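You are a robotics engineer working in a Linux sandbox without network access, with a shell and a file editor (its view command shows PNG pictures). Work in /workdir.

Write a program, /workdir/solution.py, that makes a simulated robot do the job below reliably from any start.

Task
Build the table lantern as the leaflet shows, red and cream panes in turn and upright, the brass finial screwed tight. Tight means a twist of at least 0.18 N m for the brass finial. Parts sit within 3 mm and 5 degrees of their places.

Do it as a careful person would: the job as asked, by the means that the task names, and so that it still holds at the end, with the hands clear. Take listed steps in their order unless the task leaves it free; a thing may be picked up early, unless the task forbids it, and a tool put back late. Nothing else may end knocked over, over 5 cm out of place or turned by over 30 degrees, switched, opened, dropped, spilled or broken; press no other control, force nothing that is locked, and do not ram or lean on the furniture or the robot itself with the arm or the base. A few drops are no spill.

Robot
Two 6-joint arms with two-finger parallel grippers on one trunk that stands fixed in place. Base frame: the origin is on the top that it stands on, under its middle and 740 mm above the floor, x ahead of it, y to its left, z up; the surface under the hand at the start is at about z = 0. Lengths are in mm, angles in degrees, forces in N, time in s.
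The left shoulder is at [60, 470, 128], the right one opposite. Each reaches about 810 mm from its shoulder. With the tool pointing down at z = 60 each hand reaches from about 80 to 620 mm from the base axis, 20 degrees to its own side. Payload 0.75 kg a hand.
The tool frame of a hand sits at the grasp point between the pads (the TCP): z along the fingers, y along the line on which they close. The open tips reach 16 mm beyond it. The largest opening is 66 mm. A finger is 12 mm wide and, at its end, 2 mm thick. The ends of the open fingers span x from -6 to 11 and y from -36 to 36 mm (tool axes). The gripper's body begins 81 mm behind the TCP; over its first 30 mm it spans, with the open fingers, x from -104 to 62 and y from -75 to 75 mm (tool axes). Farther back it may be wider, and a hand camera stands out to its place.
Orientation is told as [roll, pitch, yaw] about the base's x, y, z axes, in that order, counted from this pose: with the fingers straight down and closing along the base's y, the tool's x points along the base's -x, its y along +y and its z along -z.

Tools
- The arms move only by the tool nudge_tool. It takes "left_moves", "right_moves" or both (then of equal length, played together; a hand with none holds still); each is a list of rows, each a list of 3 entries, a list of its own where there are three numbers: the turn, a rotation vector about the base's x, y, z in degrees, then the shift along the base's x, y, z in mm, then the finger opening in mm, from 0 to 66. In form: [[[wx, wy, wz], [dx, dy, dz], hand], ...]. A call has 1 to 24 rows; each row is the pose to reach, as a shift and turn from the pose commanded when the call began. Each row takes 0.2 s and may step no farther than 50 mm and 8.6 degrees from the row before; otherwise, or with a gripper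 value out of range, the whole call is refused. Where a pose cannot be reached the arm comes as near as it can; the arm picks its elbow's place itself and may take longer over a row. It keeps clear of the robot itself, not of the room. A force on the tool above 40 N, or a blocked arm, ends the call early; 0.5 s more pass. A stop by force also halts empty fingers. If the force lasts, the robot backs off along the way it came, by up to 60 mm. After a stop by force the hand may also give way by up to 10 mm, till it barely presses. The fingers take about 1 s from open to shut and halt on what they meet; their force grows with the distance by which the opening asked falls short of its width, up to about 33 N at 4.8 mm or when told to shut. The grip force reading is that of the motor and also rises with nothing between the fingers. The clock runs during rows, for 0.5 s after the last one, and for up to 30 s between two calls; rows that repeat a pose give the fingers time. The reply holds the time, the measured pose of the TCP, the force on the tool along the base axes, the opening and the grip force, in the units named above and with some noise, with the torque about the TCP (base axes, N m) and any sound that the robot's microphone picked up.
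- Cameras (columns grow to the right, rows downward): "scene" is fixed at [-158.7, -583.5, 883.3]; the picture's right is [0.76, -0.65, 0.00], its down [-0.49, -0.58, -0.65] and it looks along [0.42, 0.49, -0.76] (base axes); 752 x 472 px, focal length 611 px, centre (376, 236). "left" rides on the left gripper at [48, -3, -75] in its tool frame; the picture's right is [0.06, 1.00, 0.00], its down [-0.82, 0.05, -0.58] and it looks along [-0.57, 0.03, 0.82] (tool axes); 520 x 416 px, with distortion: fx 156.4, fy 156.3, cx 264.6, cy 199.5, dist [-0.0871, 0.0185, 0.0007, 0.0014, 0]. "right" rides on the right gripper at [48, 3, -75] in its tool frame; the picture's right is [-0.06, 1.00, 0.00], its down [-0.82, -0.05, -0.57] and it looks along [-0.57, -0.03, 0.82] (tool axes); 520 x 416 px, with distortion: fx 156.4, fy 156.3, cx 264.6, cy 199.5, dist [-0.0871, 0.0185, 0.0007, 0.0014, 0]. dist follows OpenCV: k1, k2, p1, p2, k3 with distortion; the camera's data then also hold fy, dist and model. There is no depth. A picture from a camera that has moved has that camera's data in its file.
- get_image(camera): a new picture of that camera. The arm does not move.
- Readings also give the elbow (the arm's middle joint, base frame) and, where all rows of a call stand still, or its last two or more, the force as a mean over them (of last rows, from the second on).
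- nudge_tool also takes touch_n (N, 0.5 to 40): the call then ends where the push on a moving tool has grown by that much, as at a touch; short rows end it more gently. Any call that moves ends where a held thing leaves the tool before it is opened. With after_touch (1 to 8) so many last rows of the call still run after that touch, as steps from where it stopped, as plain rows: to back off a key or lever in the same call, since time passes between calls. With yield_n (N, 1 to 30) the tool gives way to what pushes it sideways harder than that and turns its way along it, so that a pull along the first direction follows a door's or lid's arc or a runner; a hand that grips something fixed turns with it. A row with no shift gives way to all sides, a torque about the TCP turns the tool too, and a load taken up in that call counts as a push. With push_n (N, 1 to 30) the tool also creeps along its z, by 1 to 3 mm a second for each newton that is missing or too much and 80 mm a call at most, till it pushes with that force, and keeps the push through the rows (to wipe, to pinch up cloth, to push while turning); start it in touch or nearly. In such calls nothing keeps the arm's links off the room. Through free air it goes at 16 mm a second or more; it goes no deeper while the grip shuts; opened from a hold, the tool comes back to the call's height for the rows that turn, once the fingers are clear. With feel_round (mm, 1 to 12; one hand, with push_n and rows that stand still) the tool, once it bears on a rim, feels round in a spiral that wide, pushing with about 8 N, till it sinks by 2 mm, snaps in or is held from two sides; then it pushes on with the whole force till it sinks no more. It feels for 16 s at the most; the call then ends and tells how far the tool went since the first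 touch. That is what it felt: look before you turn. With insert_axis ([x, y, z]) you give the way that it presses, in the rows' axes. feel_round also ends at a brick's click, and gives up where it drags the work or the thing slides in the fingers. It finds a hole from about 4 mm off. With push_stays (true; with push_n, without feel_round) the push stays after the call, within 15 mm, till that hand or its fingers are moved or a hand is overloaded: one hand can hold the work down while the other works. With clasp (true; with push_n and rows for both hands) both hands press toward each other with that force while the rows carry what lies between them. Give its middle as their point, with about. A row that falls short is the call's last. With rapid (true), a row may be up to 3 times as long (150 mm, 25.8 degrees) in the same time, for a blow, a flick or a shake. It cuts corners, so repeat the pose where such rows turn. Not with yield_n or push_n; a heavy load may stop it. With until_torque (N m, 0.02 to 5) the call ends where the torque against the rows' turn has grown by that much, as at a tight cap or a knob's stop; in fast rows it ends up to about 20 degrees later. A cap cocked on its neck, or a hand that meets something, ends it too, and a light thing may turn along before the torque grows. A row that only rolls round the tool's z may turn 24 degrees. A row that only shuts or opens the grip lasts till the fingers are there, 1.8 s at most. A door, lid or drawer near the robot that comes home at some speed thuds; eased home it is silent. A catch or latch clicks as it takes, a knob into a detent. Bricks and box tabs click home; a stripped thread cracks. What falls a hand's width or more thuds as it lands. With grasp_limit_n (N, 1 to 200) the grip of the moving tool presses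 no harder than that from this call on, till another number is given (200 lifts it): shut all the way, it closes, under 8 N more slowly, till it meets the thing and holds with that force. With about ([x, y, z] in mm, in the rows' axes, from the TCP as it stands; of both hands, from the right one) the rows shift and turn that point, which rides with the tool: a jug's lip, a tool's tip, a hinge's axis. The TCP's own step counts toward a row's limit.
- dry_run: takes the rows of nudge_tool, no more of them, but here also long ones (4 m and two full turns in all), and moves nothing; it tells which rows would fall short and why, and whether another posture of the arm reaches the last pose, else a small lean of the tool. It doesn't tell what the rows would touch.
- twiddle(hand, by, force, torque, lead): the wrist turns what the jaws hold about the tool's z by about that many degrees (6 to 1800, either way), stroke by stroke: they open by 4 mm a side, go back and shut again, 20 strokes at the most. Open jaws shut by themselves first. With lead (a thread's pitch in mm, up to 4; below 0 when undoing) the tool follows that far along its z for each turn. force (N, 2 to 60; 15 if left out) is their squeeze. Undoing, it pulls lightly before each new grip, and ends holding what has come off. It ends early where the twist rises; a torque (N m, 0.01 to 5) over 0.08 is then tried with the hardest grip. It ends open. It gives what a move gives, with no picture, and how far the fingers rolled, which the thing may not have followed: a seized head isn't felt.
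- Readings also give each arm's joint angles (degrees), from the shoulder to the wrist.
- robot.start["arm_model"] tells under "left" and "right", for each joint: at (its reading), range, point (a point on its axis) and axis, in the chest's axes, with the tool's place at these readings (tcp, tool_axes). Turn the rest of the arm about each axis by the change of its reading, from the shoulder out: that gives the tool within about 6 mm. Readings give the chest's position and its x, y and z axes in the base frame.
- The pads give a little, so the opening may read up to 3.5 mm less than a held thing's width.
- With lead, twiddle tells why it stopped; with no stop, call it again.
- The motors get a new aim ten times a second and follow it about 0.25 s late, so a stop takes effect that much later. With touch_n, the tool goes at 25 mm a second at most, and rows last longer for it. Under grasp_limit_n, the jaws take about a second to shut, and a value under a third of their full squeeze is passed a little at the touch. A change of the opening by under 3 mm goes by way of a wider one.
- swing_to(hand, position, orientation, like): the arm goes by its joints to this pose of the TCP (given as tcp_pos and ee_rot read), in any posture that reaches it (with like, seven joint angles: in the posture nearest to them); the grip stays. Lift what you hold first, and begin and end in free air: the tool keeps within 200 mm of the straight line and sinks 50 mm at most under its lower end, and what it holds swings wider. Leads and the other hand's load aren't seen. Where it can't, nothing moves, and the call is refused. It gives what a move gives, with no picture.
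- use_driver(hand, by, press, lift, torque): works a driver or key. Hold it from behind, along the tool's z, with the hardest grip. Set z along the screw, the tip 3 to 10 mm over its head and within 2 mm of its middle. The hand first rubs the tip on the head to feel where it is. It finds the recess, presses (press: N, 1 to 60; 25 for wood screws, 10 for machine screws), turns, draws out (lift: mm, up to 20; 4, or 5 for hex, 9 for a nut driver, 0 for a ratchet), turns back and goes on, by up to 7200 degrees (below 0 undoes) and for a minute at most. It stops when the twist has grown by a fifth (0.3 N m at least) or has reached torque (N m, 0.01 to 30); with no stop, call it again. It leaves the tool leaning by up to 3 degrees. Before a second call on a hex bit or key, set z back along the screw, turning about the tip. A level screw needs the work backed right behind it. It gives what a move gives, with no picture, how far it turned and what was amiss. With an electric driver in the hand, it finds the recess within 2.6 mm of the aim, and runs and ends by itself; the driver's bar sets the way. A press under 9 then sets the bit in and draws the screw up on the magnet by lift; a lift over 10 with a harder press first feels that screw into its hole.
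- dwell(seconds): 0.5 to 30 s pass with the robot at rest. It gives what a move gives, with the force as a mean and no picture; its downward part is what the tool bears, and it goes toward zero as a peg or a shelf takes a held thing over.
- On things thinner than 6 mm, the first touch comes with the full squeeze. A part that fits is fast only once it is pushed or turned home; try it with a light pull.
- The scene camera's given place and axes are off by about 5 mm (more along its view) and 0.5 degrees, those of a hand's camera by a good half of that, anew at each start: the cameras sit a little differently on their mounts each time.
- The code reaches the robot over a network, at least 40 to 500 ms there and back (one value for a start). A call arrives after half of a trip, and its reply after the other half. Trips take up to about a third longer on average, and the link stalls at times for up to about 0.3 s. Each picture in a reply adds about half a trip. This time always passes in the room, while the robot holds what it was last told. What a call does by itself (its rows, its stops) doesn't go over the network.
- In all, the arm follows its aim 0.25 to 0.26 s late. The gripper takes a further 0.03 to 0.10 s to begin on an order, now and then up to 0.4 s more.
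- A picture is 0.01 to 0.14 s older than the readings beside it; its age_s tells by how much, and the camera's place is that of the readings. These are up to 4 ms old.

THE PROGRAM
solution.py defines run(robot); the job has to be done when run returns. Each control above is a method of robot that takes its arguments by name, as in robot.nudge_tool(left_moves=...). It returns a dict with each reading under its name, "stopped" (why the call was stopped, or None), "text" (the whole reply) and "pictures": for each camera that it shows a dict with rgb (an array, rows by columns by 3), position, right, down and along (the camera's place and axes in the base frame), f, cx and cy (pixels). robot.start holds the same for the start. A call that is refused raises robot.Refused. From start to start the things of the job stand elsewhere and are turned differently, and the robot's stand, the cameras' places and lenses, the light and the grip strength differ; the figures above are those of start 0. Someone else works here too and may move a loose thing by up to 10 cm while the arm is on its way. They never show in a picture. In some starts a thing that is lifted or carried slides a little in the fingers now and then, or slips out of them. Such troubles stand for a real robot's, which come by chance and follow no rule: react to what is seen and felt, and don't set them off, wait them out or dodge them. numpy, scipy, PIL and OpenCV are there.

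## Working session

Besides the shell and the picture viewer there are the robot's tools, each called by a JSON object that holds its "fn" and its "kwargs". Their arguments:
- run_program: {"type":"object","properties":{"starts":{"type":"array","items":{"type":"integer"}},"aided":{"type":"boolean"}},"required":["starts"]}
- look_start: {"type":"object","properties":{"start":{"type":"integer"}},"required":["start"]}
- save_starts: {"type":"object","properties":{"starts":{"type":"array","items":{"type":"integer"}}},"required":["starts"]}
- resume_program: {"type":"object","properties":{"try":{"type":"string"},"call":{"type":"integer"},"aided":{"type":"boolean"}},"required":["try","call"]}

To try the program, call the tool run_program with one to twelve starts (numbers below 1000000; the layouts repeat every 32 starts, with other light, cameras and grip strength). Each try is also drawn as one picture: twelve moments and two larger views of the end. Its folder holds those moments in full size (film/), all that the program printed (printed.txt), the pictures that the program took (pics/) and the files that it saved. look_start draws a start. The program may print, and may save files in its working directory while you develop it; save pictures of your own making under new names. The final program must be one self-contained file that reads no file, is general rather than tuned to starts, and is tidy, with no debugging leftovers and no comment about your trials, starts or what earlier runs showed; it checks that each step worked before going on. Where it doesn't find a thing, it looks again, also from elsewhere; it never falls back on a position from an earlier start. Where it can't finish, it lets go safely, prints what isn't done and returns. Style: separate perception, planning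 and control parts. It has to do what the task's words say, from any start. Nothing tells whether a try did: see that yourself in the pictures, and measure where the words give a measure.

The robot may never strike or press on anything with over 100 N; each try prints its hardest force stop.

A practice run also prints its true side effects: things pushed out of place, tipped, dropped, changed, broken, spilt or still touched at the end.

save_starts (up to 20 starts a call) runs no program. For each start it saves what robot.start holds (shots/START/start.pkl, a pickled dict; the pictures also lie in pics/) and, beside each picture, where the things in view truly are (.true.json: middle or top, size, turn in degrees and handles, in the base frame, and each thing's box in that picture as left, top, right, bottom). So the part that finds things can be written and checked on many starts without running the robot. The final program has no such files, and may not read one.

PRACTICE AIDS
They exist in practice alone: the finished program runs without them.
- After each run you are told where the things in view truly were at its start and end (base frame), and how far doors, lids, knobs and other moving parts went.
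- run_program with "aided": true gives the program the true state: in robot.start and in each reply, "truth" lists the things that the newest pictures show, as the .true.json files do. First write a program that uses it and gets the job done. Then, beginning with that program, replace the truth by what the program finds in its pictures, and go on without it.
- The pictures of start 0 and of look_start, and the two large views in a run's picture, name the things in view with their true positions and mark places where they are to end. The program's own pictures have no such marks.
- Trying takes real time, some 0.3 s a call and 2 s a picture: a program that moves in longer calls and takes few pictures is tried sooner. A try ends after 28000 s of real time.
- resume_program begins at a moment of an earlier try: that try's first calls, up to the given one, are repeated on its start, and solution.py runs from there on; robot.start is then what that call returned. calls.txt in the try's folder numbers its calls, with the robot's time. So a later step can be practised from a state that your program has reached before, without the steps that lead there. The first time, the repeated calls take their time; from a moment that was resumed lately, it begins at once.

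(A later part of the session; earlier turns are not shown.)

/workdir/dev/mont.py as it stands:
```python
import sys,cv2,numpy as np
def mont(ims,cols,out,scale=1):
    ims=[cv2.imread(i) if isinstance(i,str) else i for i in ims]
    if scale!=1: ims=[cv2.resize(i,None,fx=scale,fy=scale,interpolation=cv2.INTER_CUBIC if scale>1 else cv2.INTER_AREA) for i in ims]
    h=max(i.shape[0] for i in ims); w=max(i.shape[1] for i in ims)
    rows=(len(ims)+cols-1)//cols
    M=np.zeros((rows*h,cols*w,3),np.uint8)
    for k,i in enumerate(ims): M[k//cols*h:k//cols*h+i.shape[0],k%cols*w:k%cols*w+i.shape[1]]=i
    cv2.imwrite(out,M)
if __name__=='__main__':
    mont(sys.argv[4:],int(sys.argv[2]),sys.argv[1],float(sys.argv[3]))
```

View /workdir/v/a.png

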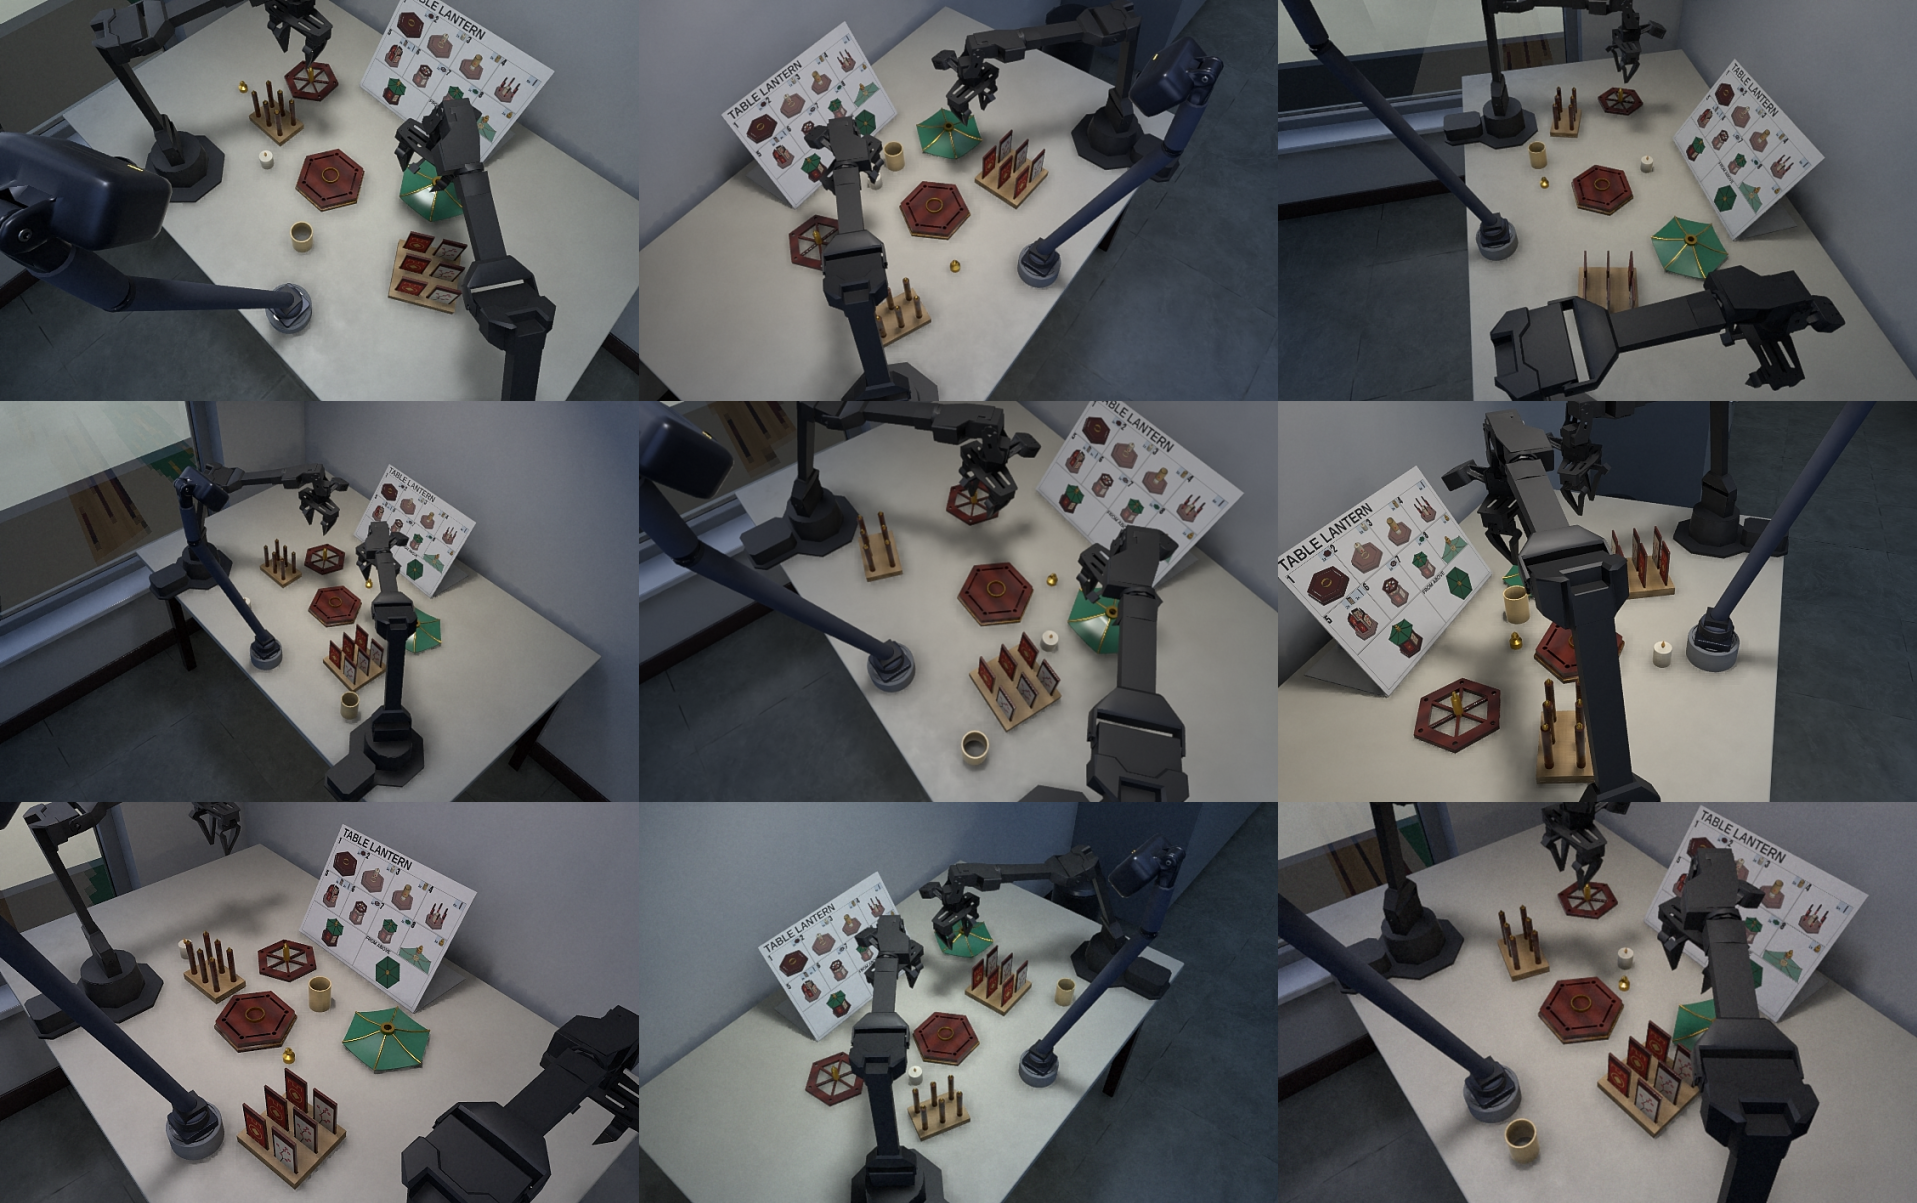

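View /workdir/v/b.png

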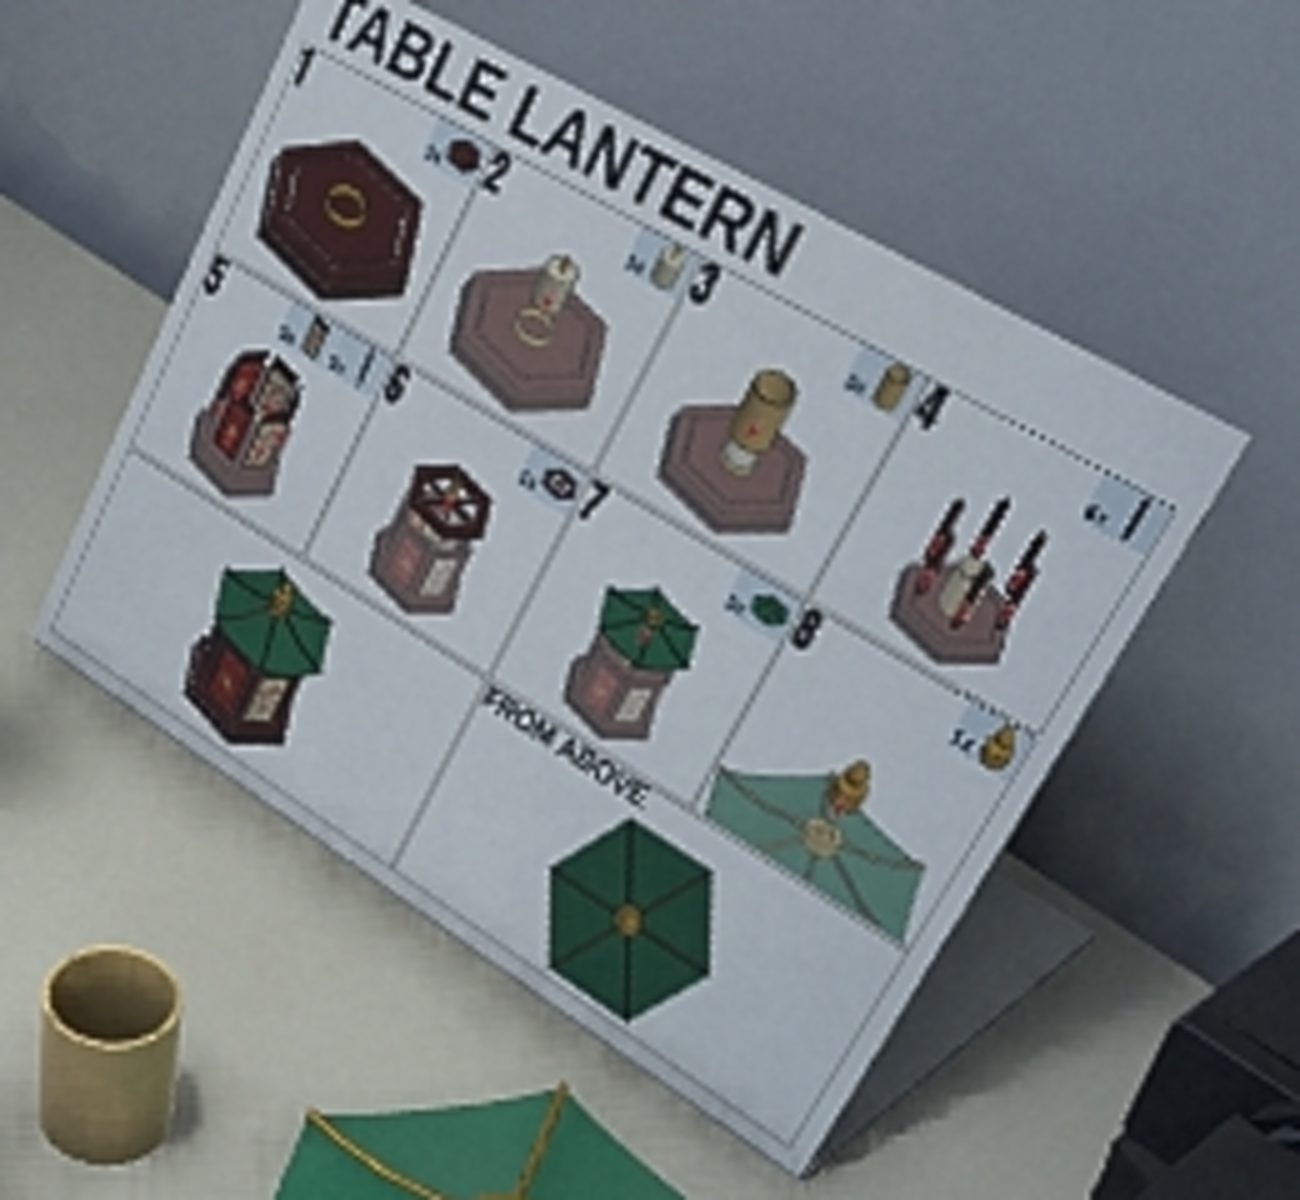

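```bash
cd /workdir; python3 - <<'E'
import json,glob,collections,pickle,numpy as np
for s in range(40):
    d=json.load(open(f'shots/{s}/pics/000_scene.true.json'))
    st=pickle.load(open(f'shots/{s}/start.pkl','rb'))
    g=collections.defaultdict(list)
    for t in d['things']: g[t['name']].append(t)
    out=f'{s:2d} '
    for n in ['battery candle','amber shade','lantern post','red pane','cream pane','crown frame','green roof','lantern base','brass finial']:
        if g[n]:
            c=np.mean([t['centre'] for t in g[n]],0)
            out+=f"{n.split()[0][:2]}{n.split()[1][:2]}({c[0]:.0f},{c[1]:.0f},{g[n][0]['yaw']:.0f}) "
    p=st['pictures']['scene']
    print(out,'cam',p['position'].round(),p['f'], st['pictures']['left']['f'],st['chest position'][2], st['arm_model']['left']['point'][0])
for s in range(40):
    for c in ['scene','left','right']:
        d=json.load(open(f'shots/{s}/pics/000_{c}.true.json'))
        for t in d['things']:
            if t['name'] in('lantern base','brass finial'): print(s,c,t)
E
```

```text
 0 baca(169,194,91) amsh(385,-36,94) lapo(106,317,94) repa(95,-184,-62) crpa(127,-246,-62) crfr(342,363,-133) grro(432,-192,-92)  cam [-159. -584.  883.] 610.8 156.4 127.9 [60.0, 470.0, -48.0]
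 1 baca(454,95,-85) amsh(330,-23,74) lapo(173,317,62) repa(276,-152,-101) crpa(262,-220,-101) crfr(451,479,55) grro(489,-88,-89)  cam [-186. -257.  900.] 547.0 156.4 128.0 [60.0, 470.0, -48.0]
 2 baca(224,326,-5) amsh(134,97,-86) lapo(331,407,89) repa(256,-133,-60) crpa(290,-194,-60) crfr(513,451,5) grro(475,-40,-90)  cam [-100. -195.  931.] 484.3 156.4 127.9 [60.0, 470.0, -48.0]
 3 baca(486,48,-15) amsh(491,-38,126) lapo(187,305,68) repa(208,-153,-92) crpa(205,-223,-92) crfr(476,269,-98) grro(437,-209,-100)  cam [-233.  612. 1198.] 648.4 156.4 127.9 [60.0, 470.0, -48.0]
 4 baca(457,178,-143) amsh(144,277,148) lapo(259,441,72) repa(246,-178,-104) crpa(230,-246,-104) crfr(470,523,-85) grro(475,-123,-89)  cam [ 105. -650.  890.] 481.8 156.4 127.9 [60.0, 470.0, -48.0]
 5 baca(69,210,-117) amsh(66,-312,-10) lapo(267,274,92) repa(190,-170,-93) crpa(186,-240,-93) crfr(435,225,162) grro(435,-224,-76)  cam [-564. -901. 1395.] 648.4 156.4 128.0 [60.0, 470.0, -48.0]
 6 baca(319,-154,154) amsh(41,-245,98) lapo(136,280,69) repa(196,-152,-95) crpa(190,-222,-95) crfr(442,288,-15) grro(475,-190,-90)  cam [ -93. -383.  938.] 530.0 156.4 127.9 [60.0, 470.0, -48.0]
 7 baca(90,50,1) amsh(423,5,14) lapo(198,300,109) repa(188,-180,-63) crpa(221,-243,-63) crfr(405,289,-125) grro(430,-156,-87)  cam [-20. 782. 714.] 597.6 156.4 128.0 [60.0, 470.0, -48.0]
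 8 baca(263,486,-63) amsh(405,124,-89) lapo(259,349,95) repa(126,-84,-81) crpa(136,-153,-81) crfr(444,301,177) grro(442,-57,-90)  cam [-190. -570.  878.] 630.0 156.4 128.1 [60.0, 470.0, -48.0]
 9 baca(231,219,128) amsh(83,-259,-112) lapo(115,264,63) repa(251,-134,-89) crpa(253,-204,-89) crfr(393,346,65) grro(474,-282,26)  cam [-358.  770. 1186.] 648.4 156.4 128.0 [60.0, 470.0, -48.0]
10 baca(421,121,174) amsh(-8,-118,-65) lapo(243,286,74) repa(242,-127,-84) crpa(249,-197,-84) crfr(497,368,71) grro(439,-151,-83)  cam [-114. -462.  814.] 563.8 156.4 128.1 [60.0, 470.0, -48.0]
11 baca(274,208,-154) amsh(404,93,52) lapo(142,298,112) repa(120,-163,-51) crpa(163,-217,-51) crfr(394,328,-87) grro(408,-188,-82)  cam [-544. -980. 1320.] 648.4 156.4 127.9 [60.0, 470.0, -48.0]
12 baca(285,-16,-66) amsh(221,290,11) lapo(209,426,73) repa(235,-115,-93) crpa(232,-185,-93) crfr(457,380,-138) grro(471,-108,-89)  cam [-163. -518.  857.] 648.4 156.4 127.8 [60.0, 470.0, -48.0]
13 baca(374,88,93) amsh(108,-305,-40) lapo(212,325,87) repa(165,-104,-94) crpa(159,-174,-94) crfr(435,358,-106) grro(424,-179,-91)  cam [ -506. -1485.  1543.] 648.4 156.4 127.9 [60.0, 470.0, -48.0]
14 baca(143,126,-19) amsh(516,113,-157) lapo(215,438,67) repa(252,-92,-112) crpa(225,-157,-112) crfr(482,415,81) grro(453,-218,-104)  cam [-238. -576.  790.] 567.6 156.4 128.0 [60.0, 470.0, -48.0]
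15 baca(337,218,153) amsh(42,-223,-41) lapo(122,267,122) repa(203,-178,-91) crpa(202,-248,-91) crfr(297,340,-179) grro(375,-140,-90)  cam [-128. -453.  817.] 532.3 156.4 127.8 [60.0, 470.0, -48.0]
16 baca(108,142,-16) amsh(396,109,-98) lapo(256,324,88) repa(164,-184,-91) crpa(163,-254,-91) crfr(421,336,75) grro(389,-176,-125)  cam [-16. 856. 672.] 617.8 156.4 128.2 [60.0, 470.0, -48.0]
17 baca(3,288,94) amsh(-66,-135,91) lapo(137,277,84) repa(191,-189,-86) crpa(195,-259,-86) crfr(362,227,15) grro(380,-203,-88)  cam [-488. -571. 1163.] 648.4 156.4 127.9 [60.0, 470.0, -48.0]
18 baca(82,217,155) amsh(389,44,67) lapo(210,384,98) repa(164,-25,-86) crpa(169,-95,-86) crfr(436,508,-100) grro(391,-172,77)  cam [-150. -618.  882.] 580.2 156.4 128.1 [60.0, 470.0, -48.0]
19 baca(29,182,-167) amsh(71,-175,-51) lapo(190,360,83) repa(244,-156,-91) crpa(243,-226,-91) crfr(410,423,104) grro(439,-205,-95)  cam [ -82. -530.  977.] 638.1 156.4 127.9 [60.0, 470.0, -48.0]
20 baca(223,392,-102) amsh(519,-32,-55) lapo(144,238,74) repa(233,-157,-72) crpa(255,-223,-72) crfr(397,296,-104) grro(466,-202,-100)  cam [ 127. -731.  723.] 629.3 156.4 127.9 [60.0, 470.0, -48.0]
21 baca(61,119,-94) amsh(419,-25,136) lapo(152,294,115) repa(143,-180,-70) crpa(167,-246,-70) crfr(371,294,-36) grro(401,-184,-88)  cam [ -789. -1057.  1004.] 648.4 156.4 128.0 [60.0, 470.0, -48.0]
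22 baca(93,174,-47) amsh(420,82,-87) lapo(246,368,71) repa(146,-187,-87) crpa(150,-257,-87) crfr(447,289,-85) grro(407,-187,-85)  cam [ -93.  868. 1159.] 648.4 156.4 128.0 [60.0, 470.0, -48.0]
23 baca(169,263,85) amsh(303,-26,149) lapo(230,403,121) repa(234,-172,-64) crpa(265,-235,-64) crfr(445,457,162) grro(469,-101,-85)  cam [-276. -537.  764.] 648.4 156.4 128.1 [60.0, 470.0, -48.0]
24 baca(245,-69,-14) amsh(454,32,-37) lapo(198,381,89) repa(228,-187,-92) crpa(226,-257,-92) crfr(385,384,-95) grro(439,-168,-85)  cam [ -27. -543.  916.] 587.3 156.4 128.0 [60.0, 470.0, -48.0]
25 baca(337,148,178) amsh(-62,-246,-170) lapo(88,271,75) repa(193,-179,-93) crpa(189,-249,-93) crfr(366,352,162) grro(375,-190,-90)  cam [-148.  792. 1206.] 648.4 156.4 127.9 [60.0, 470.0, -48.0]
26 baca(68,256,15) amsh(499,-41,132) lapo(271,292,76) repa(194,-166,-120) crpa(159,-227,-120) crfr(441,294,101) grro(453,-250,-74)  cam [-307. -789. 1135.] 648.4 156.4 128.1 [60.0, 470.0, -48.0]
27 baca(417,312,164) amsh(229,-231,137) lapo(244,384,109) repa(178,-38,-61) crpa(213,-99,-61) crfr(456,500,-151) grro(484,-65,-92)  cam [ -521. -1522.  1360.] 648.4 156.4 127.9 [60.0, 470.0, -48.0]
28 baca(428,49,-90) amsh(156,36,-99) lapo(204,312,72) repa(200,-182,-59) crpa(236,-242,-59) crfr(360,518,-88) grro(423,-95,-88)  cam [-104. -300.  970.] 456.9 156.4 128.1 [60.0, 470.0, -48.0]
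29 baca(137,276,113) amsh(78,83,-8) lapo(267,352,91) repa(171,-148,-114) crpa(142,-211,-114) crfr(411,379,85) grro(367,-108,-98)  cam [-134. -412.  848.] 523.4 156.4 127.9 [60.0, 470.0, -48.0]
30 baca(163,158,-163) amsh(481,132,67) lapo(222,363,67) repa(206,-143,-88) crpa(208,-213,-88) crfr(462,343,62) grro(421,-172,56) brfi(448,531,-98)  cam [-198.  828.  695.] 648.4 156.4 128.2 [60.0, 470.0, -48.0]
31 baca(37,299,-124) amsh(-12,-109,154) lapo(240,319,79) repa(260,-165,-101) crpa(247,-233,-101) crfr(433,313,-73) grro(504,-264,166)  cam [-243. -490.  976.] 588.4 156.4 128.1 [60.0, 470.0, -48.0]
32 baca(169,194,91) amsh(385,-36,94) lapo(106,317,94) repa(95,-184,-62) crpa(127,-246,-62) crfr(342,363,-133) grro(432,-192,-92)  cam [ 102. -556.  985.] 488.6 156.4 128.1 [60.0, 470.0, -48.0]
33 baca(454,95,-85) amsh(330,-23,74) lapo(173,317,62) repa(276,-152,-101) crpa(262,-220,-101) crfr(451,479,55) grro(489,-88,-89)  cam [ -41. -368.  903.] 554.1 156.4 128.1 [60.0, 470.0, -48.0]
34 baca(224,326,-5) amsh(134,97,-86) lapo(332,406,89) repa(256,-133,-60) crpa(290,-194,-60) crfr(513,451,5) grro(475,-40,-90)  cam [-140. -396.  972.] 648.4 156.4 128.2 [60.0, 470.0, -48.0]
35 baca(486,48,-15) amsh(491,-38,126) lapo(187,305,68) repa(208,-153,-92) crpa(205,-223,-92) crfr(476,269,-98) grro(437,-209,-100)  cam [ 130. -126. 1085.] 478.3 156.4 127.9 [60.0, 470.0, -48.0]
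36 baca(457,178,-143) amsh(144,277,148) lapo(259,441,72) repa(246,-178,-104) crpa(230,-246,-104) crfr(470,523,-85) grro(475,-123,-89)  cam [ 115. -618.  923.] 481.8 156.4 128.3 [60.0, 470.0, -48.0]
37 baca(69,210,-117) amsh(66,-312,-10) lapo(267,274,92) repa(190,-170,-93) crpa(187,-240,-93) crfr(435,225,162) grro(435,-224,-76)  cam [-262. -627.  713.] 551.3 156.4 128.2 [60.0, 470.0, -48.0]
38 baca(319,-154,154) amsh(41,-245,98) lapo(129,274,69) repa(196,-152,-95) crpa(190,-222,-95) crfr(442,288,-15) grro(475,-190,-90) laba(305,20,-90)  cam [-103.  628.  820.] 587.5 156.4 127.9 [60.0, 470.0, -48.0]
39 baca(90,50,1) amsh(423,5,14) lapo(198,300,109) repa(188,-180,-63) crpa(221,-243,-63) crfr(405,289,-125) grro(430,-156,-87)  cam [-247. -799. 1024.] 648.4 156.4 128.1 [60.0, 470.0, -48.0]
30 scene {'name': 'brass finial', 'centre': [448.0, 531.0, 19.0], 'size': [26.0, 26.0, 37.0], 'yaw': -98.0, 'tilt': 0, 'foot_top_z': [0.0, 37.0], 'box': [84, 393, 107, 420]}
30 left {'name': 'brass finial', 'centre': [448.0, 531.0, 19.0], 'size': [26.0, 26.0, 37.0], 'yaw': -98.0, 'tilt': 0, 'foot_top_z': [0.0, 37.0], 'box': [377, 186, 395, 200]}
30 right {'name': 'brass finial', 'centre': [448.0, 531.0, 19.0], 'size': [26.0, 26.0, 37.0], 'yaw': -98.0, 'tilt': 0, 'foot_top_z': [0.0, 37.0], 'box': [529, 163, 567, 179]}
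38 scene {'name': 'lantern base', 'centre': [305.0, 20.0, 16.0], 'size': [188.0, 163.0, 32.0], 'yaw': -90.0, 'tilt': 0, 'foot_top_z': [0.0, 32.0], 'box': [333, 219, 396, 292]}
38 left {'name': 'lantern base', 'centre': [305.0, 20.0, 16.0], 'size': [188.0, 163.0, 32.0], 'yaw': -90.0, 'tilt': 0, 'foot_top_z': [0.0, 32.0], 'box': [153, 31, 277, 155]}
38 right {'name': 'lantern base', 'centre': [305.0, 20.0, 16.0], 'size': [188.0, 163.0, 32.0], 'yaw': -90.0, 'tilt': 0, 'foot_top_z': [0.0, 32.0], 'box': [303, 52, 405, 153]}
```

```bash
cd /workdir; cat > dev/geo.py <<'E'
import numpy as np, cv2
def ray(p,u,v):
    K=np.array([[p['f'],0,p['cx']],[0,p.get('fy',p['f']),p['cy']],[0,0,1.]])
    x=cv2.undistortPointsIter(np.array([[[u,v]]],float),K,np.array(p.get('dist',[0]*5),float),None,None,(3,50,1e-9))[0,0]
    return np.array(p['right'])*x[0]+np.array(p['down'])*x[1]+np.array(p['along'])
def onz(p,u,v,z):
    r=ray(p,u,v);o=np.array(p['position']);return o+r*(z-o[2])/r[2]
E
python3 - <<'E'
import sys;sys.path.insert(0,'dev')
from geo import *
import json
p=json.load(open('shots/0/pics/000_scene.json'))
print(onz(p,339,229,30),onz(p,251,246,15),onz(p,222,310,30))
for uv in [(397,128),(551,235),(608,187)]: print(onz(p,*uv,0))
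E
cat > solution.py <<'E'
import numpy as np, pickle, time, os
from scipy.spatial.transform import Rotation as Rot
R0=np.diag([-1.,1,-1])
def Rof(e): return Rot.from_euler('xyz',e,degrees=True).as_matrix()@R0
LOG=[]
class B:
    def __init__(s,robot): s.r=robot; s.last=robot.start; s.w={'left':66,'right':66}; LOG.append(('start',{},robot.start))
    def call(s,name,**k):
        t=time.time(); r=getattr(s.r,name)(**k); LOG.append((name,k,r))
        if 'left_tcp_pos' in r: s.last=r
        print('##',len(LOG)-1,name,round(time.time()-t,2),list(r.get('pictures',{})),r.get('time_s'),r['stopped'])
        return r
    def go(s,h,p,e,w=None,**k):
        if w is not None: s.w[h]=w
        d=np.array(p,float)-s.last[h+'_tcp_pos']
        rv=Rot.from_matrix(Rof(e)@Rof(s.last[h+'_ee_rot']).T).as_rotvec(degrees=True)
        n=int(max(np.ceil(np.linalg.norm(d)/35),np.ceil(np.linalg.norm(rv)/8.4),1))
        rows=[[(rv*i/n).tolist(),(d*i/n).tolist(),s.w[h]] for i in range(1,n+1)]
        r=s.call('nudge_tool',**{h+'_moves':rows},**k)
        print(h,p,e,'->',r[h+'_tcp_pos'],r[h+'_ee_rot'],r[h+'_ft_force'])
        return r
def run(robot):
    print(os.getcwd())
    b=B(robot)
    try:
        r=b.go('left',[280,60,150],[0,0,0]); print(r['text']); print(r.keys()); print(r.get('truth'))
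        r=b.call('get_image',camera='left'); print(r['text']); print(r.keys()); print(r.get('truth'))
        b.go('left',[280,60,70],[0,0,0]); b.call('get_image',camera='left')
        b.go('left',[280,60,70],[0,0,-60]); b.call('get_image',camera='left')
        b.go('left',[240,100,55],[0,0,-60]); b.call('get_image',camera='left')
        b.go('left',[240,100,200],[0,0,-60]); b.call('get_image',camera='left')
        b.go('left',[169,194,85],[0,0,-60]); b.call('get_image',camera='left')
        b.go('left',[169,194,170],[0,0,-60]); b.call('get_image',camera='left')
        b.go('left',[134,274,160],[0,0,-60]); b.call('get_image',camera='left')
        b.go('left',[134,274,115],[0,0,-60],40); b.call('get_image',camera='left')
        b.go('left',[134,274,90],[0,0,-60],40); b.call('get_image',camera='left')
        b.go('left',[134,274,170],[0,0,-60],40); b.call('get_image',camera='left')
        b.go('left',[342,363,170],[0,0,0],66); b.call('get_image',camera='left')
        b.go('left',[342,363,80],[0,0,0],66); b.call('get_image',camera='left')
        b.go('left',[342,363,50],[0,0,0],66); b.call('get_image',camera='left')
        b.go('left',[380,363,50],[0,0,0],66); b.call('get_image',camera='left')
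        b.go('right',[432,-192,150],[0,0,0],66); b.call('get_image',camera='right')
        b.go('right',[432,-192,70],[0,0,0],66); b.call('get_image',camera='right')
        b.go('right',[475,-192,65],[0,0,0],66); b.call('get_image',camera='right')
        b.go('right',[432,-192,170],[0,0,0],66)
        b.go('right',[385,-36,120],[0,0,40],66); b.call('get_image',camera='right')
        b.go('right',[385,-36,180],[0,0,40],66)
        b.go('right',[173,-222,180],[0,0,118],30); b.call('get_image',camera='right')
        b.go('right',[173,-222,110],[0,0,118],30); b.call('get_image',camera='right')
        b.go('right',[173,-222,150],[0,0,118],30)
        b.go('right',[173,-222,145],[0,0,28],66); b.call('get_image',camera='right')
        b.call('get_image',camera='scene')
        print(b.call('dry_run',left_moves=[[[0,0,0],[500,0,0],66]])['text'])
        print(b.call('dwell',seconds=1)['text'])
    finally:
        pickle.dump(LOG,open('log.pkl','wb'))
E
```

```text
[266.29209222  22.80873839  30.        ] [125.19529579 105.49361082  15.        ] [ 8.73694075  8.54008475 30.        ]
[562.89516086 194.50950938   0.        ]
[ 578.27981027 -227.70744301    0.        ]
[ 767.12586949 -220.49912901    0.        ]
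```

{"fn": "run_program", "kwargs": {"starts": [0], "aided": true}}

```text
start 0: the program ran to its end; ended at 56 s after 50 calls; force stops 0; side effects: none; picture: runs/004_start0/film.png
truly, at the start (base frame, mm): battery candle middle [169.0, 194.0, 28.0], turned 91.0 degrees; amber shade middle [385.0, -36.0, 33.0], turned 94.0 degrees; lantern post middle [78.0, 360.0, 63.0], turned 94.0 degrees; red pane middle [49.0, -209.0, 58.0], turned -62.0 degrees; lantern post middle [81.0, 315.0, 63.0], turned 94.0 degrees; cream pane middle [81.0, -270.0, 58.0], turned -62.0 degrees; lantern post middle [84.0, 270.0, 63.0], turned 94.0 degrees; red pane middle [95.0, -184.0, 58.0], turned -62.0 degrees; lantern post middle [128.0, 363.0, 63.0], turned 94.0 degrees; cream pane middle [127.0, -246.0, 58.0], turned -62.0 degrees; lantern post middle [131.0, 318.0, 63.0], turned 94.0 degrees; red pane middle [141.0, -160.0, 58.0], turned -62.0 degrees; lantern post middle [134.0, 274.0, 63.0], turned 94.0 degrees; cream pane middle [173.0, -222.0, 58.0], turned -62.0 degrees; crown frame middle [342.0, 363.0, 29.0], turned -133.0 degrees; green roof middle [432.0, -192.0, 21.0], turned -92.0 degrees
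truly, at the end (base frame, mm): battery candle middle [82.0, 164.0, 28.0], turned 94.0 degrees; amber shade middle [385.0, -36.0, 33.0], turned 94.0 degrees; lantern post middle [78.0, 360.0, 63.0], turned 94.0 degrees; red pane middle [49.0, -209.0, 58.0], turned -62.0 degrees; lantern post middle [81.0, 315.0, 63.0], turned 94.0 degrees; cream pane middle [81.0, -270.0, 58.0], turned -62.0 degrees; lantern post middle [84.0, 270.0, 63.0], turned 94.0 degrees; red pane middle [95.0, -184.0, 58.0], turned -62.0 degrees; lantern post middle [128.0, 363.0, 63.0], turned 94.0 degrees; cream pane middle [127.0, -246.0, 58.0], turned -62.0 degrees; lantern post middle [131.0, 318.0, 63.0], turned 94.0 degrees; red pane middle [141.0, -160.0, 58.0], turned -62.0 degrees; lantern post middle [134.0, 274.0, 63.0], turned 94.0 degrees; cream pane middle [173.0, -222.0, 58.0], turned -62.0 degrees; crown frame middle [342.0, 363.0, 29.0], turned -133.0 degrees; green roof middle [432.0, -192.0, 21.0], turned -92.0 degrees
0.4, -0.3, 0.0] [-7.2, -6.1, -3.4]
## 32 get_image 1.01 ['right'] None None
## 33 nudge_tool 1.59 [] 34.7 None
right [432, -192, 70] [0, 0, 0] -> [435.6, -189.0, 75.2] [0.1, -0.5, 0.1] [1.4, 1.6, 2.3]
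## 34 get_image 1.25 ['right'] None None
## 35 nudge_tool 1.34 [] 36.5 None
right [475, -192, 65] [0, 0, 0] -> [471.8, -193.0, 58.3] [-0.3, 0.3, -0.2] [-7.6, -5.8, -1.7]
## 36 get_image 1.1 ['right'] None None
## 37 nudge_tool 1.41 [] 38.6 None
right [432, -192, 170] [0, 0, 0] -> [435.8, -191.4, 153.4] [-1.1, 1.7, 0.3] [-0.9, -1.1, -3.1]
## 38 nudge_tool 1.48 [] 40.4 None
right [385, -36, 120] [0, 0, 40] -> [383.4, -38.0, 134.0] [1.6, -1.5, 39.3] [-7.2, -10.5, -4.2]
## 39 get_image 1.33 ['right'] None None
## 40 nudge_tool 1.42 [] 42.1 None
right [385, -36, 180] [0, 0, 40] -> [384.5, -34.8, 181.6] [0.2, 0.2, 40.3] [-7.9, -11.7, -4.6]
## 41 nudge_tool 2.49 [] 44.9 None
right [173, -222, 180] [0, 0, 118] -> [177.9, -218.4, 182.5] [0.8, -0.1, 117.7] [3.6, 5.6, 1.5]
## 42 get_image 1.48 ['right'] None None
## 43 nudge_tool 1.31 [] 46.9 None
right [173, -222, 110] [0, 0, 118] -> [171.7, -225.6, 119.9] [-0.5, -1.1, 118.4] [1.7, -0.2, 3.2]
## 44 get_image 1.23 ['right'] None None
## 45 nudge_tool 1.07 [] 48.4 None
right [173, -222, 150] [0, 0, 118] -> [169.7, -224.1, 138.0] [0.5, 0.6, 117.9] [0.4, -3.2, -2.6]
## 46 nudge_tool 3.39 [] 52.2 None
right [173, -222, 145] [0, 0, 28] -> [172.5, -220.8, 150.3] [-1.1, 0.2, 28.8] [-3.5, -4.6, -2.8]
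## 47 get_image 1.4 ['right'] None None
## 48 get_image 1.29 ['scene'] None None
## 49 dry_run 0.49 [] None None
left hand would fall short: row 1 (row 1: joint 2 at its end (1 is at the shoulder); short by 236.0 mm and 0.0 degrees; no clear posture reaches the last pose from here)
## 50 dwell 1.52 [] 55.3 None
time_s: 55.3
left_tcp_pos: [376.4, 361.2, 47.1]
left_ee_rot: [0.0, 0.6, 0.1]
left_ft_force: [-1.3, 0.2, 0.6]
left_mean force: [-1.44, 0.49, 0.61]
left_ft_torque: [0.02, -0.05, 0.0]
left_width: 66.0
left_grasp_force: 0.0
left_joint angles: [18.9, 6.2, 0.0, 119.1, 0.2, 55.4, 18.8]
left_elbow: [147.0, 440.1, 420.0]
right_tcp_pos: [173.0, -220.2, 151.1]
right_ee_rot: [-1.1, 0.2, 28.5]
right_ft_force: [-2.1, -4.2, -3.1]
right_mean force: [-2.2, -4.48, -2.39]
right_ft_torque: [0.16, -0.06, 0.02]
right_width: 66.0
right_grasp_force: 0.0
right_joint angles: [66.2, -13.3, 0.0, 119.4, -0.7, 74.9, 37.9]
right_elbow: [56.0, -480.1, 433.9]
chest position: [0.1, -0.2, 127.9]
chest axes: [[1.0, 0.0, 0.0], [0.0, 1.0, 0.0], [0.0, 0.0, 1.0]]
```

```bash
cd /workdir; ls -la runs/004_start0 runs/004_start0/pics | head -70; cut -c1-400 runs/004_start0/printed.txt | head -100; df -h /workdir
```

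```text
runs/004_start0:
total 18844
drwxr-xr-x 4 agent agent     4096 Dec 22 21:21 .
drwxr-xr-x 4 agent agent     4096 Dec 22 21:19 ..
-rw-r--r-- 1 agent agent     1002 Jan  1  1970 calls.txt
drwxr-xr-x 2 agent agent     4096 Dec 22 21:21 film
-rw-r--r-- 1 agent agent  1363943 Jan  1  1970 film.png
-rw-r--r-- 1 agent agent 17893675 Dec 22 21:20 log.pkl
drwxr-xr-x 2 agent agent     4096 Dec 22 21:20 pics
-rw-r--r-- 1 agent agent    10722 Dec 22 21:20 printed.txt
-rw-r--r-- 1 agent agent     3459 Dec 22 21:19 solution.py

runs/004_start0/pics:
total 7620
drwxr-xr-x 2 agent agent   4096 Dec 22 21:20 .
drwxr-xr-x 4 agent agent   4096 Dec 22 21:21 ..
-rw-r--r-- 1 agent agent    270 Jan  1  1970 000_left.json
-rw-r--r-- 1 agent agent 255950 Jan  1  1970 000_left.png
-rw-r--r-- 1 agent agent    275 Jan  1  1970 000_right.json
-rw-r--r-- 1 agent agent 311951 Jan  1  1970 000_right.png
-rw-r--r-- 1 agent agent    196 Jan  1  1970 000_scene.json
-rw-r--r-- 1 agent agent 513916 Jan  1  1970 000_scene.png
-rw-r--r-- 1 agent agent    271 Jan  1  1970 002_left.json
-rw-r--r-- 1 agent agent 259926 Jan  1  1970 002_left.png
-rw-r--r-- 1 agent agent    271 Jan  1  1970 004_left.json
-rw-r--r-- 1 agent agent 253639 Jan  1  1970 004_left.png
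-rw-r--r-- 1 agent agent    274 Jan  1  1970 007_left.json
-rw-r--r-- 1 agent agent 247054 Jan  1  1970 007_left.png
-rw-r--r-- 1 agent agent    274 Jan  1  1970 009_left.json
-rw-r--r-- 1 agent agent 247598 Jan  1  1970 009_left.png
-rw-r--r-- 1 agent agent    272 Jan  1  1970 011_left.json
-rw-r--r-- 1 agent agent 251482 Jan  1  1970 011_left.png
-rw-r--r-- 1 agent agent    275 Jan  1  1970 014_left.json
-rw-r--r-- 1 agent agent 251056 Jan  1  1970 014_left.png
-rw-r--r-- 1 agent agent    272 Jan  1  1970 016_left.json
-rw-r--r-- 1 agent agent 262198 Jan  1  1970 016_left.png
-rw-r--r-- 1 agent agent    275 Jan  1  1970 018_left.json
-rw-r--r-- 1 agent agent 255419 Jan  1  1970 018_left.png
-rw-r--r-- 1 agent agent    274 Jan  1  1970 021_left.json
-rw-r--r-- 1 agent agent 255730 Jan  1  1970 021_left.png
-rw-r--r-- 1 agent agent    273 Jan  1  1970 023_left.json
-rw-r--r-- 1 agent agent 251776 Jan  1  1970 023_left.png
-rw-r--r-- 1 agent agent    272 Jan  1  1970 025_left.json
-rw-r--r-- 1 agent agent 250532 Jan  1  1970 025_left.png
-rw-r--r-- 1 agent agent    272 Jan  1  1970 028_left.json
-rw-r--r-- 1 agent agent 245020 Jan  1  1970 028_left.png
-rw-r--r-- 1 agent agent    274 Jan  1  1970 030_left.json
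-rw-r--r-- 1 agent agent 240244 Jan  1  1970 030_left.png
-rw-r--r-- 1 agent agent    274 Jan  1  1970 032_left.json
-rw-r--r-- 1 agent agent 242300 Jan  1  1970 032_left.png
-rw-r--r-- 1 agent agent    272 Jan  1  1970 035_left.json
-rw-r--r-- 1 agent agent 241343 Jan  1  1970 035_left.png
-rw-r--r-- 1 agent agent    275 Jan  1  1970 037_right.json
-rw-r--r-- 1 agent agent 325657 Jan  1  1970 037_right.png
-rw-r--r-- 1 agent agent    273 Jan  1  1970 040_right.json
-rw-r--r-- 1 agent agent 322063 Jan  1  1970 040_right.png
-rw-r--r-- 1 agent agent    276 Jan  1  1970 042_right.json
-rw-r--r-- 1 agent agent 320443 Jan  1  1970 042_right.png
-rw-r--r-- 1 agent agent    272 Jan  1  1970 046_right.json
-rw-r--r-- 1 agent agent 336367 Jan  1  1970 046_right.png
-rw-r--r-- 1 agent agent    277 Jan  1  1970 049_right.json
-rw-r--r-- 1 agent agent 326859 Jan  1  1970 049_right.png
-rw-r--r-- 1 agent agent    278 Jan  1  1970 052_right.json
-rw-r--r-- 1 agent agent 324482 Jan  1  1970 052_right.png
-rw-r--r-- 1 agent agent    274 Jan  1  1970 056_right.json
-rw-r--r-- 1 agent agent 329383 Jan  1  1970 056_right.png
-rw-r--r-- 1 agent agent    196 Jan  1  1970 057_scene.json
-rw-r--r-- 1 agent agent 503880 Jan  1  1970 057_scene.png
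/workdir/runs/004_start0
## 1 nudge_tool 1.48 [] 1.5 None
left [280, 60, 150] [0, 0, 0] -> [278.5, 63.1, 154.5] [-0.3, -0.3, 0.1] [-1.6, 2.6, -0.1]
time_s: 1.5
left_tcp_pos: [278.5, 63.1, 154.5]
left_ee_rot: [-0.3, -0.3, 0.1]
left_ft_force: [-1.6, 2.6, -0.1]
left_ft_torque: [0.11, 0.08, -0.02]
left_width: 66.0
left_grasp_force: 0.2
left_joint angles: [61.8, 20.9, 0.0, 75.4, -0.1, 83.4, 61.9]
left_elbow: [136.9, 326.9, 386.9]
right_tcp_pos: [395.5, -469.9, 212.0]
right_ee_rot: [-0.2, 0.6, 0.3]
right_ft_force: [-1.0, -0.2, 0.0]
right_ft_torque: [-0.03, -0.18, 0.02]
right_width: 66.0
right_grasp_force: 0.0
right_joint angles: [0.1, -4.0, 0.0, 97.8, -0.2, 86.9, -0.2]
right_elbow: [99.2, -470.0, 430.8]
left joints allow a turn about the tool's z of: [230.0, -110.0]
chest position: [0.1, -0.2, 127.9]
chest axes: [[1.0, 0.0, 0.0], [0.0, 1.0, 0.0], [0.0, 0.0, 1.0]]
dict_keys(['stopped', 'text', 'time_s', 'left_tcp_pos', 'left_ee_rot', 'left_ft_force', 'left_ft_torque', 'left_width', 'left_grasp_force', 'left_joint angles', 'left_elbow', 'right_tcp_pos', 'right_ee_rot', 'right_ft_force', 'right_ft_torque', 'right_width', 'right_grasp_force', 'right_joint angles', 'right_elbow', "left joints allow a turn about the tool's z of", 'chest position', 'chest axes', 
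[{'name': 'battery candle', 'centre': [169.0, 194.0, 28.0], 'size': [36.0, 36.0, 56.0], 'yaw': 91.0, 'tilt': 0, 'foot_top_z': [0.0, 56.0]}, {'name': 'amber shade', 'centre': [385.0, -36.0, 33.0], 'size': [52.0, 52.0, 66.0], 'yaw': 94.0, 'tilt': 0, 'foot_top_z': [0.0, 66.0]}, {'name': 'lantern post', 'centre': [78.0, 360.0, 63.0], 'size': [15.0, 15.0, 114.0], 'yaw': 94.0, 'tilt': 0, 'foot_top_z': [
## 2 get_image 1.31 ['left'] None None
taken
dict_keys(['stopped', 'text', 'taken', 'truth', 'pictures'])
[{'name': 'battery candle', 'centre': [169.0, 194.0, 28.0], 'size': [36.0, 36.0, 56.0], 'yaw': 91.0, 'tilt': 0, 'foot_top_z': [0.0, 56.0]}, {'name': 'amber shade', 'centre': [385.0, -36.0, 33.0], 'size': [52.0, 52.0, 66.0], 'yaw': 94.0, 'tilt': 0, 'foot_top_z': [0.0, 66.0]}, {'name': 'lantern post', 'centre': [78.0, 360.0, 63.0], 'size': [15.0, 15.0, 114.0], 'yaw': 94.0, 'tilt': 0, 'foot_top_z': [
## 3 nudge_tool 1.49 [] 3.4 None
left [280, 60, 70] [0, 0, 0] -> [279.1, 59.9, 73.1] [-0.3, -0.3, 0.1] [1.7, -2.0, 3.0]
## 4 get_image 1.29 ['left'] None None
## 5 nudge_tool 2.44 [] 6.3 None
left [280, 60, 70] [0, 0, -60] -> [280.5, 61.0, 65.2] [-0.4, 0.6, -59.8] [-4.3, 7.5, -1.4]
## 6 get_image 2.09 ['left'] None None
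## 7 nudge_tool 1.49 [] 8.0 None
left [240, 100, 55] [0, 0, -60] -> [240.8, 98.4, 45.7] [0.0, 1.5, -60.2] [3.2, -6.7, -1.8]
## 8 get_image 1.26 ['left'] None None
## 9 nudge_tool 1.87 [] 10.4 None
left [240, 100, 200] [0, 0, -60] -> [242.3, 97.5, 197.0] [0.2, 0.4, -60.2] [-0.5, -0.8, -3.0]
## 10 get_image 1.45 ['left'] None None
## 11 nudge_tool 2.05 [] 12.7 None
left [169, 194, 85] [0, 0, -60] -> [167.2, 192.9, 94.4] [0.1, -0.9, -60.0] [2.6, -5.8, -0.3]
## 12 get_image 2.35 ['left'] None None
## 13 nudge_tool 1.36 [] 14.6 None
left [169, 194, 170] [0, 0, -60] -> [166.7, 195.8, 165.4] [0.3, 0.1, -60.0] [0.0, 0.0, -4.0]
## 14 get_image 1.31 ['left'] None None
## 15 nudge_tool 1.51 [] 16.5 None
left [134, 274, 160] [0, 0, -60] -> [137.7, 269.9, 168.1] [-0.1, -1.0, -60.1] [3.0, -4.9, 0.1]
## 16 get_image 1.11 ['left'] None None
## 17 nudge_tool 1.13 [] 18.2 None
left [134, 274, 115] [0, 0, -60] -> [131.8, 276.4, 119.8] [-0.4, -0.8, -59.7] [0.6, 0.8, 3.2]
## 18 get_image 1.23 ['left'] None None
## 19 nudge_tool 1.1 [] 19.7 None
left [134, 274, 90] [0, 0, -60] -> [134.5, 272.4, 93.1] [-0.2, -0.1, -60.1] [0.6, -0.9, 3.7]
## 20 get_image 0.99 ['left'] None None
## 21 nudge_tool 2.08 [] 21.6 None
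left [134, 274, 170] [0, 0, -60] -> [134.4, 274.3, 158.0] [0.2, 1.6, -60.2] [0.4, -1.5, -4.1]
## 22 get_image 1.08 ['left'] None None
## 23 nudge_tool 2.01 [] 24.6 None
left [342, 363, 170] [0, 0, 0] -> [336.1, 365.4, 173.3] [0.3, -0.6, -0.4] [-5.1, 1.7, -1.3]
## 24 get_image 1.28 ['left'] None None
## 25 nudge_tool 1.61 [] 26.5 None
left [342, 363, 80] [0, 0, 0] -> [347.9, 364.2, 84.3] [-0.2, -0.9, 0.4] [0.8, -0.2, 2.7]
## 26 get_image 1.05 ['left'] None None
## 27 nudge_tool 1.04 [] 28.0 None
left [342, 363, 50] [0, 0, 0] -> [344.5, 364.5, 52.0] [-0.1, 0.0, 0.3] [0.8, 0.3, 2.5]
## 28 get_image 0.92 ['left'] None None
## 29 nudge_tool 0.96 [] 29.7 None
left [380, 363, 50] [0, 0, 0] -> [374.1, 361.5, 47.1] [0.1, 0.5, 0.0] [-6.2, 1.7, 0.1]
## 30 get_image 1.18 ['left'] None None
## 31 nudge_tool 2.3 [] 32.8 None
right [432, -192, 150] [0, 0, 0] -> [428.8, -195.1, 149.2] [-0.4, -0.3, 0.0] [-7.2, -6.1, -3.4]
## 32 get_image 1.01 ['right'] None None
## 33 nudge_tool 1.59 [] 34.7 None
right [432, -192, 70] [0, 0, 0] -> [435.6, -189.0, 75.2] [0.1, -0.5, 0.1] [1.4, 1.6, 2.3]
## 34 get_image 1.25 ['right'] None None
## 35 nudge_tool 1.34 [] 36.5 None
right [475, -192, 65] [0, 0, 0] -> [471.8, -193.0, 58.3] [-0.3, 0.3, -0.2] [-7.6, -5.8, -1.7]
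## 36 get_image 1.1 ['right'] None None
## 37 nudge_tool 1.41 [] 38.6 None
right [432, -192, 170] [0, 0, 0] -> [435.8, -191.4, 153.4] [-1.1, 1.7, 0.3] [-0.9, -1.1, -3.1]
## 38 nudge_tool 1.48 [] 40.4 None
right [385, -36, 120] [0, 0, 40] -> [383.4, -38.0, 134.0] [1.6, -1.5, 39.3] [-7.2, -10.5, -4.2]
## 39 get_image 1.33 ['right'] None None
## 40 nudge_tool 1.42 [] 42.1 None
right [385, -36, 180] [0, 0, 40] -> [384.5, -34.8, 181.6] [0.2, 0.2, 40.3] [-7.9, -11.7, -4.6]
## 41 nudge_tool 2.49 [] 44.9 None
right [173, -222, 180] [0, 0, 118] -> [177.9, -218.4, 182.5] [0.8, -0.1, 117.7] [3.6, 5.6, 1.5]
## 42 get_image 1.48 ['right'] None None
## 43 nudge_tool 1.31 [] 46.9 None
right [173, -222, 110] [0, 0, 118] -> [171.7, -225.6, 119.9] [-0.5, -1.1, 118.4] [1.7, -0.2, 3.2]
## 44 get_image 1.23 ['right'] None None
## 45 nudge_tool 1.07 [] 48.4 None
right [173, -222, 150] [0, 0, 118] -> [169.7, -224.1, 138.0] [0.5, 0.6, 117.9] [0.4, -3.2, -2.6]
## 46 nudge_tool 3.39 [] 52.2 None
right [173, -222, 145] [0, 0, 28] -> [172.5, -220.8, 150.3] [-1.1, 0.2, 28.8] [-3.5, -4.6, -2.8]
## 47 get_image 1.4 ['right'] None None
## 48 get_image 1.29 ['scene'] None None
## 49 dry_run 0.49 [] None None
Filesystem      Size  Used Avail Use% Mounted on
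/dev/vda        252G  1.5G   80G   2% /
```

```bash
cd /workdir; P=runs/004_start0/pics; python3 dev/mont.py v/a.png 2 1.9 $P/00[2479]_left.png; python3 dev/mont.py v/b.png 2 1.9 $P/018_left.png $P/02[135]_left.png;  python3 dev/mont.py v/c.png 2 1.9 $P/028_left.png $P/03[025]_left.png; python3 dev/mont.py v/d.png 2 1.9 $P/04[026]_right.png $P/049_right.png $P/05[26]_right.png
```

```text
(no output)
```

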